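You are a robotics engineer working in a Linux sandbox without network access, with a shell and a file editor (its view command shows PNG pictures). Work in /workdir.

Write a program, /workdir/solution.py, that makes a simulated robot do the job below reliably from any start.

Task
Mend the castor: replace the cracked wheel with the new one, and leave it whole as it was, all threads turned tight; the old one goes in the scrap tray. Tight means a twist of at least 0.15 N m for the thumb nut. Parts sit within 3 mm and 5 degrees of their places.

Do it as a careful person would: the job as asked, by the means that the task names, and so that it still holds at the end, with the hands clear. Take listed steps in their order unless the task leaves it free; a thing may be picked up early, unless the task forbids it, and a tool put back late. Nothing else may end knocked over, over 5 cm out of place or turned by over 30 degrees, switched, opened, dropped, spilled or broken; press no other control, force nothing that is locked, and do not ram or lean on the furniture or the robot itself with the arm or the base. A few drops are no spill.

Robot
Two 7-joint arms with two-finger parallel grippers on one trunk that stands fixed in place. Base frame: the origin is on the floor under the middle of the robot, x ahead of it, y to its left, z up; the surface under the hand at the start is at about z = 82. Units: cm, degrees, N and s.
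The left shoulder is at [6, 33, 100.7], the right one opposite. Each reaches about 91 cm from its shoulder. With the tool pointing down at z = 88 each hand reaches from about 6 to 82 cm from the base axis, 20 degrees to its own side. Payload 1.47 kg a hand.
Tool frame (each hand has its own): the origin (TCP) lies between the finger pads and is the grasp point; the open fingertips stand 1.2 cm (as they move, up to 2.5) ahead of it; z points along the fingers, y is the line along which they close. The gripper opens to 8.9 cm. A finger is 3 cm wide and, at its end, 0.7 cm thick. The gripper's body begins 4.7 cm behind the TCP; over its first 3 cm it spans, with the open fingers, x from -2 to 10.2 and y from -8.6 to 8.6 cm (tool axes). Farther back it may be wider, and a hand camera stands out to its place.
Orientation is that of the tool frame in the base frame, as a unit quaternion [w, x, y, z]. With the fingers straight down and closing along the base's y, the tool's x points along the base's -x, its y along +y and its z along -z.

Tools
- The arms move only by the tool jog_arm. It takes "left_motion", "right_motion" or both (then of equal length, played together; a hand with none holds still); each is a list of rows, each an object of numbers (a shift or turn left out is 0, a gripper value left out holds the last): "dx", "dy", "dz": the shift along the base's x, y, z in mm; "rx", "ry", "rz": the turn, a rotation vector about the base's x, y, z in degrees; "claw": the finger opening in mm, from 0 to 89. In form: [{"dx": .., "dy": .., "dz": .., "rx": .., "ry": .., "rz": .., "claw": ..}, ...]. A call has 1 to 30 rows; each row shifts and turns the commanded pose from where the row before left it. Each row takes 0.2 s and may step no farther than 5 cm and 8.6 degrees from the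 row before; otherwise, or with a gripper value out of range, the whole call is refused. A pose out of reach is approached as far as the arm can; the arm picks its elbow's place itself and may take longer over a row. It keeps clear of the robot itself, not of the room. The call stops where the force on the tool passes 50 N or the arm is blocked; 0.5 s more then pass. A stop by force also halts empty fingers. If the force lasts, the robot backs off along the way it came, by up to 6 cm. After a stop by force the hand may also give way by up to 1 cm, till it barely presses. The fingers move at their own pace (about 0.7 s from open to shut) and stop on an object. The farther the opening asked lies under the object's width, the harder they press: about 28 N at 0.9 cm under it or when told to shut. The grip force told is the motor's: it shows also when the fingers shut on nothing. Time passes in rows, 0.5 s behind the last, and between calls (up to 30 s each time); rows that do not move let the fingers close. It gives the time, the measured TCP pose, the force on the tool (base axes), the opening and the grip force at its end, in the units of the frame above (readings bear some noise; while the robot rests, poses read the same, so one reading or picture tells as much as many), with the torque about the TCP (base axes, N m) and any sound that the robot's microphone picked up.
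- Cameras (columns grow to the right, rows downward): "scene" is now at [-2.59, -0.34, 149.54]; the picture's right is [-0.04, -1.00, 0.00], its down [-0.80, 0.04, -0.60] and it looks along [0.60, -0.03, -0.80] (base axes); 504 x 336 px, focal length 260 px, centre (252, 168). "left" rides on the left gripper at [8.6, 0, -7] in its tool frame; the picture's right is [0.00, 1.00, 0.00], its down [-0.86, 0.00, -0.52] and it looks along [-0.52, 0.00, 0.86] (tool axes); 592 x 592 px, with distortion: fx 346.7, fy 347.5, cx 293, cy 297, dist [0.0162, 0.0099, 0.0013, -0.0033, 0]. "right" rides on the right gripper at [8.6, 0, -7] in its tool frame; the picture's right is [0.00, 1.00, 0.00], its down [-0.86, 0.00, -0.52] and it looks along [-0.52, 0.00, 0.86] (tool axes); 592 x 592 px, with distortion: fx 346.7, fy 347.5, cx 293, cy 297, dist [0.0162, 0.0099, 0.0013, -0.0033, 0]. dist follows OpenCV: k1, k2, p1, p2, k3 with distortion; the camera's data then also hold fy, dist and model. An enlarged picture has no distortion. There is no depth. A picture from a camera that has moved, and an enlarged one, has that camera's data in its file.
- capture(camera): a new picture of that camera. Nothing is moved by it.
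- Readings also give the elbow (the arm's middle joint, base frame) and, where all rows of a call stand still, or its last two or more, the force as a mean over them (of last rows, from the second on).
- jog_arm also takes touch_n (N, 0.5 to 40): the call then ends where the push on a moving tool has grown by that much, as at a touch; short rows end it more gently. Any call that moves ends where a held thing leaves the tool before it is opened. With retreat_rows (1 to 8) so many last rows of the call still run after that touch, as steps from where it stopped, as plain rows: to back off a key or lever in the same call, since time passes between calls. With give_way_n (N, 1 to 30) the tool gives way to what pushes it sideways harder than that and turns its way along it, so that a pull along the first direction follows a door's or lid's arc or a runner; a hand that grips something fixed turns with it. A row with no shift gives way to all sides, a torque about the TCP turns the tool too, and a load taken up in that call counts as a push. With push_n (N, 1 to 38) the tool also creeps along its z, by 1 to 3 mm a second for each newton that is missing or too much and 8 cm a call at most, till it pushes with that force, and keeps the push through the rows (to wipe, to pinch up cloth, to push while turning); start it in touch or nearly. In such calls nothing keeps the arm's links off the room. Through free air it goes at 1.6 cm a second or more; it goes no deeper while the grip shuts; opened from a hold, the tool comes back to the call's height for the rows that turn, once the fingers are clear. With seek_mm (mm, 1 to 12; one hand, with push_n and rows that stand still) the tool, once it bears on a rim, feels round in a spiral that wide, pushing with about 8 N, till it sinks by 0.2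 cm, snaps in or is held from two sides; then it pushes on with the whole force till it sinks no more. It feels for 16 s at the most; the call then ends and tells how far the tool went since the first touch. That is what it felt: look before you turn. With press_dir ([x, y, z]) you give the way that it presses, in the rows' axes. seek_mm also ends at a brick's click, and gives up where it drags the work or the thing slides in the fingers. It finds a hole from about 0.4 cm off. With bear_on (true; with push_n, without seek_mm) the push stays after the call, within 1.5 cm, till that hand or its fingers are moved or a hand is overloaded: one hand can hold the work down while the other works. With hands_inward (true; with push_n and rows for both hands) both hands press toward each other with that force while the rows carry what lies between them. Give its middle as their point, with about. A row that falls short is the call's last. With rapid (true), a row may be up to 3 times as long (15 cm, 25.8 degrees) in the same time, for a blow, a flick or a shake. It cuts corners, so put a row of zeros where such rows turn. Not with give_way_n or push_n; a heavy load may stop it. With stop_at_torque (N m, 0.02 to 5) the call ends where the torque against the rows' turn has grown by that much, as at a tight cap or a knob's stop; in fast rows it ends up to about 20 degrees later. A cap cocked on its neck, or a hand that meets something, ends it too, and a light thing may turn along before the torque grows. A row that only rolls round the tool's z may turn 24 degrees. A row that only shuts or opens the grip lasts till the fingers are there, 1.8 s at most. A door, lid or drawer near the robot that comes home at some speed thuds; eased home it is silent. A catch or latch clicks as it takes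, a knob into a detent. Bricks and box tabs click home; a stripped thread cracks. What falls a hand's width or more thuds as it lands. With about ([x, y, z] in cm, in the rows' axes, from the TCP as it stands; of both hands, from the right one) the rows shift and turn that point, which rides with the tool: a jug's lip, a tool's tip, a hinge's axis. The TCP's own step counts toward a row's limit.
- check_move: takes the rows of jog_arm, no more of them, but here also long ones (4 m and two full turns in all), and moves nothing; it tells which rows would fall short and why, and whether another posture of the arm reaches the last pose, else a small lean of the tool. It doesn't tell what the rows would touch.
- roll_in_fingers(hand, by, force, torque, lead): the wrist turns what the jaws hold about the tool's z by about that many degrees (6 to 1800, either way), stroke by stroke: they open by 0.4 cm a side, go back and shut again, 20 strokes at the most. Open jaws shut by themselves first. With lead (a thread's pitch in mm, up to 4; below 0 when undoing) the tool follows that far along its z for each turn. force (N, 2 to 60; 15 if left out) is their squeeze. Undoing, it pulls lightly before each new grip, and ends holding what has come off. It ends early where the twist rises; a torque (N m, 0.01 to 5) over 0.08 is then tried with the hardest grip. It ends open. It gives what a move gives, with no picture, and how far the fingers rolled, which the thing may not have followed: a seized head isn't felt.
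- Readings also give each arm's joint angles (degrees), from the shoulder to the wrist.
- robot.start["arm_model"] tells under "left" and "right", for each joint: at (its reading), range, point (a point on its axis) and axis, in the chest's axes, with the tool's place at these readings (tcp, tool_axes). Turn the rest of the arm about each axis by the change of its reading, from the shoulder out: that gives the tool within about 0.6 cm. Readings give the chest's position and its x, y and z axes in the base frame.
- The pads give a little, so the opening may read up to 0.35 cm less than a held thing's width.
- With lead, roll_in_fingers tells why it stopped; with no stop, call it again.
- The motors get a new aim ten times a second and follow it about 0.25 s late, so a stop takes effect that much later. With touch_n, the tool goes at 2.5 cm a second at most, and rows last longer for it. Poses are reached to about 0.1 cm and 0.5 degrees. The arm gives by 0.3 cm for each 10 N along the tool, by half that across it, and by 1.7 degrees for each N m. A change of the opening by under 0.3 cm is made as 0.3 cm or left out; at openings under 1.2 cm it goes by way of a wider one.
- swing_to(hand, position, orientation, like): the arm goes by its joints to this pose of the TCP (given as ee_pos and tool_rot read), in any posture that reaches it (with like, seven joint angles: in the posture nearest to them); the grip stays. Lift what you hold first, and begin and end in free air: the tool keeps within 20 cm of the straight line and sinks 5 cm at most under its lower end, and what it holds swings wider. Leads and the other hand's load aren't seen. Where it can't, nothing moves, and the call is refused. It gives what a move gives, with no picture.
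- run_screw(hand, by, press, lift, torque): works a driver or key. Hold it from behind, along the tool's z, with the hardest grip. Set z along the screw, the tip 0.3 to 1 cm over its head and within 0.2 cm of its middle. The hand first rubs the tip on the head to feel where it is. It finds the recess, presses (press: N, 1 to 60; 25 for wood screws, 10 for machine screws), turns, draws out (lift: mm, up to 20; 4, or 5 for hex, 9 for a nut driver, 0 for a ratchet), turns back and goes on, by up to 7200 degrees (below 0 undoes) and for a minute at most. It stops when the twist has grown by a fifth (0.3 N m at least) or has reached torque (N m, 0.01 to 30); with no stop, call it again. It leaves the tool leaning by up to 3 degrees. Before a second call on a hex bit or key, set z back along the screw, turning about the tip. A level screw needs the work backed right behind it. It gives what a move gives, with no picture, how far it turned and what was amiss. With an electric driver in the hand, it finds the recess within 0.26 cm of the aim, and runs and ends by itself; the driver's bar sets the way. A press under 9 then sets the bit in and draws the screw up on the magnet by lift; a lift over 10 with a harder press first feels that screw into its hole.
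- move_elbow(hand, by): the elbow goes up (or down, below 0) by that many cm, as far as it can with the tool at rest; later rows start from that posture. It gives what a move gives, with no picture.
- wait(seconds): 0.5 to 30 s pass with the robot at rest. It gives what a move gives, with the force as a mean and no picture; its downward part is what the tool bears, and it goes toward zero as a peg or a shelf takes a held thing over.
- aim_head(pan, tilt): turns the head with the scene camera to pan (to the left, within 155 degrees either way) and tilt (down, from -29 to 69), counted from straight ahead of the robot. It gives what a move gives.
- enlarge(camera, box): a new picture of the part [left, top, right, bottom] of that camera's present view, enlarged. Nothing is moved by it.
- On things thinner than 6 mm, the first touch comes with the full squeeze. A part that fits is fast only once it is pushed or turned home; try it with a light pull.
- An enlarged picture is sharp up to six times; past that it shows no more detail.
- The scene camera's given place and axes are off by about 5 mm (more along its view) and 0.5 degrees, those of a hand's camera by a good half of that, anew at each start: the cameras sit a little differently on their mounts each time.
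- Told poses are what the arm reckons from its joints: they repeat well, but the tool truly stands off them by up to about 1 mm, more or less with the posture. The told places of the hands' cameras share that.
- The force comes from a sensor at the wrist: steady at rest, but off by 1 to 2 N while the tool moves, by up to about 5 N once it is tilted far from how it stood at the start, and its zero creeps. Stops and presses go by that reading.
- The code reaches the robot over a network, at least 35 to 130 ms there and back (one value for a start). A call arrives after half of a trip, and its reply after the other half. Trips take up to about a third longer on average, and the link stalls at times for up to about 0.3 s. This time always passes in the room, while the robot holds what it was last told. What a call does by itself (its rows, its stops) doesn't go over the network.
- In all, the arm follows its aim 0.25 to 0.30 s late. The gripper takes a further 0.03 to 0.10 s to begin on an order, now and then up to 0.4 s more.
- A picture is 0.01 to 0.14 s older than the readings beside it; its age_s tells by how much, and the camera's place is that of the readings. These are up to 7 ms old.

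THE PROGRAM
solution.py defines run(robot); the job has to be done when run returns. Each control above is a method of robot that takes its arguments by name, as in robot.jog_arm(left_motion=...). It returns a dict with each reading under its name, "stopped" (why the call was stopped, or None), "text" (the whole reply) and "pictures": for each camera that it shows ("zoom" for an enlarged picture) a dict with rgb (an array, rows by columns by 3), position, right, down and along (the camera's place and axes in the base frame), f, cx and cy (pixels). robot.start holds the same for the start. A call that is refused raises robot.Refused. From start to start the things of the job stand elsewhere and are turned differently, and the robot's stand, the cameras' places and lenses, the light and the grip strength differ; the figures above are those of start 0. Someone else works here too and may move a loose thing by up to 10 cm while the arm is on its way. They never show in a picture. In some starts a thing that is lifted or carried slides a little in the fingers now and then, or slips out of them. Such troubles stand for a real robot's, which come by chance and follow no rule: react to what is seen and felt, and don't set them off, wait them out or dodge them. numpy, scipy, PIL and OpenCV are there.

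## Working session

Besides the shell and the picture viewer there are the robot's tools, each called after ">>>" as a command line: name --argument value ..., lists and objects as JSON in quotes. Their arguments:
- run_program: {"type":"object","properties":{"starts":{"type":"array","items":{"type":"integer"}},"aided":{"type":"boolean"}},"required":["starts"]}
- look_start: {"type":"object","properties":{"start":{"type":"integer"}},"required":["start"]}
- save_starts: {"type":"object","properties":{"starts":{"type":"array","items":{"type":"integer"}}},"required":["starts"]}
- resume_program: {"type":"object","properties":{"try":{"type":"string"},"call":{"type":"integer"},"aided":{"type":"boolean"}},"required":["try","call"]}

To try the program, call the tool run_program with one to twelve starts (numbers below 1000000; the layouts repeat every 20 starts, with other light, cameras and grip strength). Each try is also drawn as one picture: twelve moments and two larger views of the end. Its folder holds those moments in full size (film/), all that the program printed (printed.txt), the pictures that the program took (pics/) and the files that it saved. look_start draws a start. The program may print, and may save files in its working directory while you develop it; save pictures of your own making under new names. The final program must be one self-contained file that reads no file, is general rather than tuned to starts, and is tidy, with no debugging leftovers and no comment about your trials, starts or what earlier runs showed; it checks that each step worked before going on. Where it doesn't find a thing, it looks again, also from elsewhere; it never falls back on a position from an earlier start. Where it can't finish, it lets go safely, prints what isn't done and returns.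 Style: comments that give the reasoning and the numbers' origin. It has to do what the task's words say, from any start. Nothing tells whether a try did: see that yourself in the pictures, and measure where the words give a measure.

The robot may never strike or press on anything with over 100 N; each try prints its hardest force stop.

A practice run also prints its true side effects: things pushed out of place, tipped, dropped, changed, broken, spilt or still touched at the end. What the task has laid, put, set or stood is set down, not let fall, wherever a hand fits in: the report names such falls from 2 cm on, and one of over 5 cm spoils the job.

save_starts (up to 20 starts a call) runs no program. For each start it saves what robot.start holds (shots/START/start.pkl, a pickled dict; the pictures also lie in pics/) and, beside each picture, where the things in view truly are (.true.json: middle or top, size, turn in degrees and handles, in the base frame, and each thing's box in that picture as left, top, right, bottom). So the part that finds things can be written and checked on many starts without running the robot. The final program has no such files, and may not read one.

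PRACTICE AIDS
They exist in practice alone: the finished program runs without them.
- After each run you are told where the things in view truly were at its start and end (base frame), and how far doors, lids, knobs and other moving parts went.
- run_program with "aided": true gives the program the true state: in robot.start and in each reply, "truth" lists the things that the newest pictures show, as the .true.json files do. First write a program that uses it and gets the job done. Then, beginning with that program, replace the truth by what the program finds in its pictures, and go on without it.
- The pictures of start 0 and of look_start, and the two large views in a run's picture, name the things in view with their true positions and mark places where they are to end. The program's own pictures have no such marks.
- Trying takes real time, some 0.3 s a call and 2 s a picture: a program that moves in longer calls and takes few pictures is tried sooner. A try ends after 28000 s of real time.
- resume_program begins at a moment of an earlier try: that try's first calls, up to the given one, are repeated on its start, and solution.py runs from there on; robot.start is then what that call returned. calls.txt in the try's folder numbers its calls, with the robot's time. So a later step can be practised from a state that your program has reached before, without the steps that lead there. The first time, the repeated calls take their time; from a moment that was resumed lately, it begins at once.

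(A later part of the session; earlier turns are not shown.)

>>> run_program --starts '[13210,14311,15412,16513,17614,18715,19816,20919]'

```text
start 13210: the program ran to its end; ended at 694 s after 210 calls; force stops 0; side effects: none; picture: runs/043_start13210/film.png
truly, at the start (base frame, cm): wheel middle [41.3, -10.1, 83.1], turned -27.0 degrees; black cover plate middle [39.7, 2.0, 87.3], turned -90.0 degrees; thumb nut middle [38.0, 2.0, 88.5], turned -90.0 degrees; cracked wheel middle [38.0, 2.0, 85.8], turned -90.0 degrees; scrap top [38.0, 20.0, 82.4], turned -90.0 degrees; scrap tray middle [38.0, 20.0, 83.2], turned -90.0 degrees; sharpener crank middle [63.0, 27.6, 93.2], turned to 0.0 degrees (shut 0.0, open 360.0); castor housing middle [39.0, 2.0, 85.4], turned -90.0 degrees; sponge middle [53.0, -10.0, 83.6]; silver binder clip arm middle [53.9, -22.3, 83.4], turned to -0.0 degrees (shut 0.0, open 30.0); pen pot middle [53.0, 6.0, 86.9], turned 90.0 degrees; silver binder clip middle [54.0, -23.2, 82.7], turned -170.0 degrees; black binder clip arm middle [52.1, -29.7, 83.4], turned to -0.0 degrees (shut 0.0, open 30.0); black binder clip middle [51.3, -30.0, 82.7], turned 110.0 degrees; white marking chalk middle [62.8, -20.1, 82.3], turned 115.0 degrees; masking tape middle [55.0, -40.0, 83.2], turned 90.0 degrees
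truly, at the end (base frame, cm): wheel middle [38.0, 2.1, 85.8], turned -24.0 degrees; black cover plate middle [39.7, 2.1, 87.3], turned -90.0 degrees; thumb nut middle [37.9, 2.1, 88.5], turned 108.0 degrees; cracked wheel middle [38.1, 20.1, 83.5], turned -91.0 degrees; scrap top [38.0, 20.0, 82.4], turned -90.0 degrees; scrap tray middle [38.0, 20.0, 83.2], turned -90.0 degrees; black binder clip arm middle [52.1, -29.7, 83.4], turned to -0.0 degrees (shut 0.0, open 30.0); masking tape middle [55.0, -40.0, 83.2], turned 90.0 degrees; black binder clip middle [51.3, -30.0, 82.7], turned 110.0 degrees; sharpener crank middle [63.0, 27.6, 93.2], turned to 0.0 degrees (shut 0.0, open 360.0); silver binder clip arm middle [53.9, -22.3, 83.4], turned to -0.0 degrees (shut 0.0, open 30.0); silver binder clip middle [54.0, -23.2, 82.7], turned -170.0 degrees
truly, parts that move: sharpener crank turns from 0 (shut) to 360 (open) degrees: 0 at the start, 0 to 0 on the way, 0 at the end; silver binder clip arm turns from 0 (shut) to 30 (open) degrees: -0 at the start, -0 to -0 on the way, -0 at the end; black binder clip arm turns from 0 (shut) to 30 (open) degrees: -0 at the start, -0 to -0 on the way, -0 at the end
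Done: take the thumb nut off.
Done: take the cover plate off.
Done: put the cracked wheel in the scrap tray.
Done: fit the new wheel.
Done: put the cover plate back.
Done: screw the thumb nut on tight.
Done: see that the cracked wheel is still in the tray.

start 14311: the program ran to its end; ended at 766 s after 212 calls; force stops 0; side effects: none; picture: runs/043_start14311/film.png
truly, at the start (base frame, cm): wheel middle [46.4, -29.5, 83.1], turned 138.0 degrees; black cover plate middle [54.7, -3.0, 87.3], turned -90.0 degrees; thumb nut middle [53.0, -3.0, 88.5], turned -90.0 degrees; cracked wheel middle [53.0, -3.0, 85.8], turned -90.0 degrees; scrap top [53.0, 15.0, 82.4], turned -90.0 degrees; scrap tray middle [53.0, 15.0, 83.2], turned -90.0 degrees; castor housing middle [54.0, -3.0, 85.4], turned -90.0 degrees; pen pot middle [68.0, 1.0, 86.9], turned 90.0 degrees
truly, at the end (base frame, cm): wheel middle [52.9, -3.1, 85.8], turned 137.0 degrees; black cover plate middle [54.7, -3.0, 87.3], turned -89.0 degrees; thumb nut middle [52.9, -3.1, 88.5], turned -104.0 degrees; cracked wheel middle [52.9, 15.0, 83.5], turned -90.0 degrees; scrap top [53.0, 15.0, 82.4], turned -90.0 degrees
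truly, parts that move: silver binder clip arm turns from 0 (shut) to 30 (open) degrees: -0 at the start, -0 to -0 on the way, -0 at the end; black binder clip arm turns from 0 (shut) to 30 (open) degrees: -0 at the start, -0 to -0 on the way, -0 at the end; sharpener crank turns from 0 (shut) to 360 (open) degrees: 0 at the start, 0 to 0 on the way, 0 at the end
Done: take the thumb nut off.
Done: take the cover plate off.
Done: put the cracked wheel in the scrap tray.
Done: fit the new wheel.
Done: put the cover plate back.
Done: screw the thumb nut on tight.
Done: see that the cracked wheel is still in the tray.

start 15412: the program ran to its end; ended at 763 s after 214 calls; force stops 0; side effects: none; picture: runs/043_start15412/film.png
truly, at the start (base frame, cm): wheel middle [37.9, -29.2, 83.1], turned 47.0 degrees; black cover plate middle [39.8, -8.0, 87.3], turned -90.0 degrees; thumb nut middle [38.0, -8.0, 88.5], turned -90.0 degrees; cracked wheel middle [38.0, -8.0, 85.8], turned -90.0 degrees; scrap top [38.0, 10.0, 82.4], turned -90.0 degrees; scrap tray middle [38.0, 10.0, 83.2], turned -90.0 degrees; castor housing middle [39.0, -8.0, 85.4], turned -90.0 degrees; pen pot middle [53.0, -4.0, 86.9], turned 90.0 degrees; sponge middle [53.0, -20.0, 83.6]; silver binder clip arm middle [53.9, -32.3, 83.4], turned to -0.0 degrees (shut 0.0, open 30.0); sharpener crank middle [63.0, 17.6, 93.2], turned to 0.0 degrees (shut 0.0, open 360.0); silver binder clip middle [54.0, -33.2, 82.7], turned -170.0 degrees; black binder clip arm middle [52.1, -39.7, 83.4], turned to -0.0 degrees (shut 0.0, open 30.0); black binder clip middle [51.3, -40.0, 82.7], turned 110.0 degrees; white marking chalk middle [62.8, -30.1, 82.3], turned 115.0 degrees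; masking tape middle [55.0, -50.0, 83.2], turned 90.0 degrees
truly, at the end (base frame, cm): wheel middle [37.9, -8.1, 85.8], turned 47.0 degrees; black cover plate middle [39.7, -8.1, 87.3], turned -90.0 degrees; thumb nut middle [37.9, -8.2, 88.5], turned -166.0 degrees; cracked wheel middle [38.0, 10.0, 83.5], turned -89.0 degrees; scrap top [38.0, 10.0, 82.4], turned -90.0 degrees; black binder clip arm middle [52.1, -39.7, 83.4], turned to -0.0 degrees (shut 0.0, open 30.0); black binder clip middle [51.3, -40.0, 82.7], turned 110.0 degrees; silver binder clip arm middle [53.9, -32.3, 83.4], turned to -0.0 degrees (shut 0.0, open 30.0); silver binder clip middle [54.0, -33.2, 82.7], turned -170.0 degrees; masking tape middle [55.0, -50.0, 83.2], turned 90.0 degrees; scrap tray middle [38.0, 10.0, 83.2], turned -90.0 degrees; sponge middle [53.0, -20.0, 83.6]
truly, parts that move: silver binder clip arm turns from 0 (shut) to 30 (open) degrees: -0 at the start, -0 to -0 on the way, -0 at the end; sharpener crank turns from 0 (shut) to 360 (open) degrees: 0 at the start, 0 to 0 on the way, 0 at the end; black binder clip arm turns from 0 (shut) to 30 (open) degrees: -0 at the start, -0 to -0 on the way, -0 at the end
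Done: take the thumb nut off.
Done: take the cover plate off.
Done: put the cracked wheel in the scrap tray.
Done: fit the new wheel.
Done: put the cover plate back.
Done: screw the thumb nut on tight.
Done: see that the cracked wheel is still in the tray.

start 16513: the program ran to its end; ended at 698 s after 211 calls; force stops 0; side effects: none; picture: runs/043_start16513/film.png
truly, at the start (base frame, cm): wheel middle [39.0, -12.0, 83.1], turned -28.0 degrees; black cover plate middle [39.7, 2.0, 87.3], turned -90.0 degrees; thumb nut middle [38.0, 2.0, 88.5], turned -90.0 degrees; cracked wheel middle [38.0, 2.0, 85.8], turned -90.0 degrees; scrap top [38.0, 20.0, 82.4], turned -90.0 degrees; scrap tray middle [38.0, 20.0, 83.2], turned -90.0 degrees; castor housing middle [39.0, 2.0, 85.4], turned -90.0 degrees; pen pot middle [53.0, 6.0, 86.9], turned 90.0 degrees; sharpener crank middle [63.0, 27.6, 93.2], turned to 0.0 degrees (shut 0.0, open 360.0); sponge middle [53.0, -10.0, 83.6]; silver binder clip arm middle [53.9, -22.3, 83.4], turned to -0.0 degrees (shut 0.0, open 30.0); silver binder clip middle [54.0, -23.2, 82.7], turned -170.0 degrees; black binder clip arm middle [52.1, -29.7, 83.4], turned to -0.0 degrees (shut 0.0, open 30.0); black binder clip middle [51.3, -30.0, 82.7], turned 110.0 degrees; white marking chalk middle [62.8, -20.1, 82.3], turned 115.0 degrees; masking tape middle [55.0, -40.0, 83.2], turned 90.0 degrees
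truly, at the end (base frame, cm): wheel middle [38.0, 2.0, 85.8], turned -24.0 degrees; black cover plate middle [39.7, 2.1, 87.3], turned -90.0 degrees; thumb nut middle [37.9, 2.1, 88.5], turned 105.0 degrees; cracked wheel middle [38.0, 20.0, 83.5], turned -89.0 degrees; scrap top [38.0, 20.0, 82.4], turned -90.0 degrees; scrap tray middle [38.0, 20.0, 83.2], turned -90.0 degrees; black binder clip arm middle [52.1, -29.7, 83.4], turned to -0.0 degrees (shut 0.0, open 30.0); masking tape middle [55.0, -40.0, 83.2], turned 90.0 degrees; black binder clip middle [51.3, -30.0, 82.7], turned 110.0 degrees; sharpener crank middle [63.0, 27.6, 93.2], turned to 0.0 degrees (shut 0.0, open 360.0); silver binder clip arm middle [53.9, -22.3, 83.4], turned to -0.0 degrees (shut 0.0, open 30.0); silver binder clip middle [54.0, -23.2, 82.7], turned -170.0 degrees
truly, parts that move: sharpener crank turns from 0 (shut) to 360 (open) degrees: 0 at the start, 0 to 0 on the way, 0 at the end; silver binder clip arm turns from 0 (shut) to 30 (open) degrees: -0 at the start, -0 to -0 on the way, -0 at the end; black binder clip arm turns from 0 (shut) to 30 (open) degrees: -0 at the start, -0 to -0 on the way, -0 at the end
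Done: take the thumb nut off.
Done: take the cover plate off.
Done: put the cracked wheel in the scrap tray.
Done: fit the new wheel.
Done: put the cover plate back.
Done: screw the thumb nut on tight.
Done: see that the cracked wheel is still in the tray.

start 17614: the program ran to its end; ended at 719 s after 211 calls; force stops 0; side effects: none; picture: runs/043_start17614/film.png
truly, at the start (base frame, cm): wheel middle [38.7, -12.5, 83.1], turned 138.0 degrees; black cover plate middle [44.7, 2.0, 87.3], turned -90.0 degrees; thumb nut middle [43.0, 2.0, 88.5], turned -90.0 degrees; cracked wheel middle [43.0, 2.0, 85.8], turned -90.0 degrees; scrap top [43.0, 20.0, 82.4], turned -90.0 degrees; scrap tray middle [43.0, 20.0, 83.2], turned -90.0 degrees; castor housing middle [44.0, 2.0, 85.4], turned -90.0 degrees; pen pot middle [58.0, 6.0, 86.9], turned 90.0 degrees; sharpener crank middle [68.0, 27.6, 93.2], turned to 0.0 degrees (shut 0.0, open 360.0); sponge middle [58.0, -10.0, 83.6]; silver binder clip arm middle [58.9, -22.3, 83.4], turned to -0.0 degrees (shut 0.0, open 30.0); black binder clip arm middle [57.1, -29.7, 83.4], turned to -0.0 degrees (shut 0.0, open 30.0); silver binder clip middle [59.0, -23.2, 82.7], turned -170.0 degrees; black binder clip middle [56.3, -30.0, 82.7], turned 110.0 degrees
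truly, at the end (base frame, cm): wheel middle [42.9, 2.1, 85.8], turned 139.0 degrees; black cover plate middle [44.8, 2.0, 87.3], turned -90.0 degrees; thumb nut middle [43.0, 2.1, 88.5], turned -57.0 degrees; cracked wheel middle [43.0, 20.0, 83.5], turned -89.0 degrees; scrap top [43.0, 20.0, 82.4], turned -90.0 degrees; scrap tray middle [43.0, 20.0, 83.2], turned -90.0 degrees; black binder clip arm middle [57.1, -29.7, 83.4], turned to -0.0 degrees (shut 0.0, open 30.0); black binder clip middle [56.3, -30.0, 82.7], turned 110.0 degrees; masking tape middle [60.0, -40.0, 83.2], turned 90.0 degrees
truly, parts that move: sharpener crank turns from 0 (shut) to 360 (open) degrees: 0 at the start, 0 to 0 on the way, 0 at the end; silver binder clip arm turns from 0 (shut) to 30 (open) degrees: -0 at the start, -0 to -0 on the way, -0 at the end; black binder clip arm turns from 0 (shut) to 30 (open) degrees: -0 at the start, -0 to -0 on the way, -0 at the end
Done: take the thumb nut off.
Done: take the cover plate off.
Done: put the cracked wheel in the scrap tray.
Done: fit the new wheel.
Done: put the cover plate back.
Done: screw the thumb nut on tight.
Done: see that the cracked wheel is still in the tray.

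start 18715: the program ran to its end; ended at 767 s after 247 calls; force stops 0; side effects: none; picture: runs/043_start18715/film.png
truly, at the start (base frame, cm): wheel middle [47.3, -16.2, 83.1], turned -55.0 degrees; black cover plate middle [49.7, -3.0, 87.3], turned -90.0 degrees; thumb nut middle [48.0, -3.0, 88.5], turned -90.0 degrees; cracked wheel middle [48.0, -3.0, 85.8], turned -90.0 degrees; scrap top [48.0, 15.0, 82.4], turned -90.0 degrees; scrap tray middle [48.0, 15.0, 83.2], turned -90.0 degrees; castor housing middle [49.0, -3.0, 85.4], turned -90.0 degrees; pen pot middle [63.0, 1.0, 86.9], turned 90.0 degrees; sponge middle [63.0, -15.0, 83.6]; sharpener crank middle [73.0, 22.6, 93.2], turned to 0.0 degrees (shut 0.0, open 360.0); silver binder clip arm middle [63.9, -27.3, 83.4], turned to -0.0 degrees (shut 0.0, open 30.0); silver binder clip middle [64.0, -28.2, 82.7], turned -170.0 degrees; black binder clip arm middle [62.1, -34.8, 83.4], turned to -0.0 degrees (shut 0.0, open 30.0); black binder clip middle [61.3, -35.1, 82.7], turned 110.0 degrees
truly, at the end (base frame, cm): wheel middle [47.9, -3.0, 85.8], turned -58.0 degrees; black cover plate middle [49.7, -3.0, 87.3], turned -90.0 degrees; thumb nut middle [47.9, -3.0, 88.5], turned 137.0 degrees; cracked wheel middle [47.9, 15.0, 83.5], turned -90.0 degrees; scrap top [48.0, 15.0, 82.4], turned -90.0 degrees
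truly, parts that move: sharpener crank turns from 0 (shut) to 360 (open) degrees: 0 at the start, 0 to 0 on the way, 0 at the end; silver binder clip arm turns from 0 (shut) to 30 (open) degrees: -0 at the start, -0 to -0 on the way, -0 at the end; black binder clip arm turns from 0 (shut) to 30 (open) degrees: -0 at the start, -0 to -0 on the way, -0 at the end
Done: take the thumb nut off.
Done: take the cover plate off.
Done: put the cracked wheel in the scrap tray.
Trying again: the new wheel has moved.
Done: fit the new wheel.
Done: put the cover plate back.
Done: screw the thumb nut on tight.
Done: see that the cracked wheel is still in the tray.

start 19816: the program ran to its end; ended at 703 s after 211 calls; force stops 0; side effects: none; picture: runs/043_start19816/film.png
truly, at the start (base frame, cm): wheel middle [36.3, -6.3, 83.1], turned 145.0 degrees; black cover plate middle [39.7, 7.0, 87.3], turned -90.0 degrees; thumb nut middle [38.0, 7.0, 88.5], turned -90.0 degrees; cracked wheel middle [38.0, 7.0, 85.8], turned -90.0 degrees; scrap top [38.0, 25.0, 82.4], turned -90.0 degrees; scrap tray middle [38.0, 25.0, 83.2], turned -90.0 degrees; castor housing middle [39.0, 7.0, 85.4], turned -90.0 degrees; sharpener crank middle [63.0, 32.6, 93.2], turned to 0.0 degrees (shut 0.0, open 360.0); sponge middle [53.0, -5.0, 83.6]; pen pot middle [53.0, 11.0, 86.9], turned 90.0 degrees; silver binder clip arm middle [53.9, -17.3, 83.4], turned to -0.0 degrees (shut 0.0, open 30.0); silver binder clip middle [54.0, -18.2, 82.7], turned -170.0 degrees; black binder clip arm middle [52.1, -24.7, 83.4], turned to -0.0 degrees (shut 0.0, open 30.0); black binder clip middle [51.3, -25.0, 82.7], turned 110.0 degrees; white marking chalk middle [62.8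, -15.1, 82.3], turned 115.0 degrees; masking tape middle [55.0, -35.0, 83.2], turned 90.0 degrees
truly, at the end (base frame, cm): wheel middle [37.9, 7.0, 85.8], turned 147.0 degrees; black cover plate middle [39.6, 7.0, 87.3], turned -90.0 degrees; thumb nut middle [37.9, 7.1, 88.5], turned 122.0 degrees; cracked wheel middle [38.0, 25.0, 83.5], turned -90.0 degrees; scrap top [38.0, 25.0, 82.4], turned -90.0 degrees; scrap tray middle [38.0, 25.0, 83.2], turned -90.0 degrees; masking tape middle [55.0, -35.0, 83.2], turned 90.0 degrees; black binder clip arm middle [52.1, -24.7, 83.4], turned to -0.0 degrees (shut 0.0, open 30.0); sharpener crank middle [63.0, 32.6, 93.2], turned to 0.0 degrees (shut 0.0, open 360.0); black binder clip middle [51.3, -25.0, 82.7], turned 110.0 degrees; black pattern weight middle [57.0, -52.0, 84.7], turned 90.0 degrees
truly, parts that move: sharpener crank turns from 0 (shut) to 360 (open) degrees: 0 at the start, 0 to 0 on the way, 0 at the end; silver binder clip arm turns from 0 (shut) to 30 (open) degrees: -0 at the start, -0 to -0 on the way, -0 at the end; black binder clip arm turns from 0 (shut) to 30 (open) degrees: -0 at the start, -0 to -0 on the way, -0 at the end
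Done: take the thumb nut off.
Done: take the cover plate off.
Done: put the cracked wheel in the scrap tray.
Done: fit the new wheel.
Done: put the cover plate back.
Done: screw the thumb nut on tight.
Done: see that the cracked wheel is still in the tray.

start 20919: the program ran to its end; ended at 733 s after 214 calls; force stops 0; side effects: none; picture: runs/043_start20919/film.png
truly, at the start (base frame, cm): wheel middle [34.4, -21.4, 83.1], turned -89.0 degrees; black cover plate middle [39.8, -8.0, 87.3], turned -90.0 degrees; thumb nut middle [38.0, -8.0, 88.5], turned -90.0 degrees; cracked wheel middle [38.0, -8.0, 85.8], turned -90.0 degrees; scrap top [38.0, 10.0, 82.4], turned -90.0 degrees; black binder clip arm middle [52.1, -39.7, 83.4], turned to -0.0 degrees (shut 0.0, open 30.0); black binder clip middle [51.3, -40.0, 82.7], turned 110.0 degrees; silver binder clip arm middle [53.9, -32.3, 83.4], turned to -0.0 degrees (shut 0.0, open 30.0); silver binder clip middle [54.0, -33.2, 82.7], turned -170.0 degrees; masking tape middle [55.0, -50.0, 83.2], turned 90.0 degrees; white marking chalk middle [62.8, -30.1, 82.3], turned 115.0 degrees; sponge middle [53.0, -20.0, 83.6]; scrap tray middle [38.0, 10.0, 83.2], turned -90.0 degrees; sharpener crank middle [63.0, 17.6, 93.2], turned to 0.0 degrees (shut 0.0, open 360.0); black pattern weight middle [57.0, -67.0, 84.7], turned 90.0 degrees; pen pot middle [53.0, -4.0, 86.9], turned 90.0 degrees
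truly, at the end (base frame, cm): wheel middle [38.0, -8.1, 85.8], turned -88.0 degrees; black cover plate middle [39.7, -8.1, 87.3], turned -90.0 degrees; thumb nut middle [37.9, -8.1, 88.5], turned 71.0 degrees; cracked wheel middle [38.0, 10.0, 83.5], turned -90.0 degrees; scrap top [38.0, 10.0, 82.4], turned -90.0 degrees; black binder clip arm middle [52.1, -39.7, 83.4], turned to -0.0 degrees (shut 0.0, open 30.0); black binder clip middle [51.3, -40.0, 82.7], turned 110.0 degrees; silver binder clip arm middle [53.9, -32.3, 83.4], turned to -0.0 degrees (shut 0.0, open 30.0); silver binder clip middle [54.0, -33.2, 82.7], turned -170.0 degrees; masking tape middle [55.0, -50.0, 83.2], turned 90.0 degrees; scrap tray middle [38.0, 10.0, 83.2], turned -90.0 degrees; sponge middle [53.0, -20.0, 83.6]
truly, parts that move: black binder clip arm turns from 0 (shut) to 30 (open) degrees: -0 at the start, -0 to -0 on the way, -0 at the end; silver binder clip arm turns from 0 (shut) to 30 (open) degrees: -0 at the start, -0 to -0 on the way, -0 at the end; sharpener crank turns from 0 (shut) to 360 (open) degrees: 0 at the start, 0 to 0 on the way, 0 at the end
Done: take the thumb nut off.
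Done: take the cover plate off.
Done: put the cracked wheel in the scrap tray.
Done: fit the new wheel.
Trying again: the cover plate has moved.
Done: put the cover plate back.
Done: screw the thumb nut on tight.
Done: see that the cracked wheel is still in the tray.
```

```bash
cd /workdir; md5sum solution.py runs/039_start*/solution.py runs/043_start*/solution.py | cut -d' ' -f1 | sort | uniq -c; cat runs/039_start*/printed.txt runs/043_start*/printed.txt | sort | uniq -c; echo "aided whole tries: $(ls -d runs/0{18,19,29,36,38}_start* | wc -l), with a slip: $(grep -l 'not between' runs/0{18,19,29,36,38}_start*/log.txt | wc -l)"
```

```text
     21 9510ed0073c9d35bae71e840ec691e5d
     20 Done: fit the new wheel.
     20 Done: put the cover plate back.
     20 Done: put the cracked wheel in the scrap tray.
     20 Done: screw the thumb nut on tight.
     20 Done: see that the cracked wheel is still in the tray.
     20 Done: take the cover plate off.
     20 Done: take the thumb nut off.
      2 Trying again: the cover plate has moved.
      1 Trying again: the new wheel has moved.
      1 Trying again: the thumb nut has moved.
aided whole tries: 44, with a slip: 11
```

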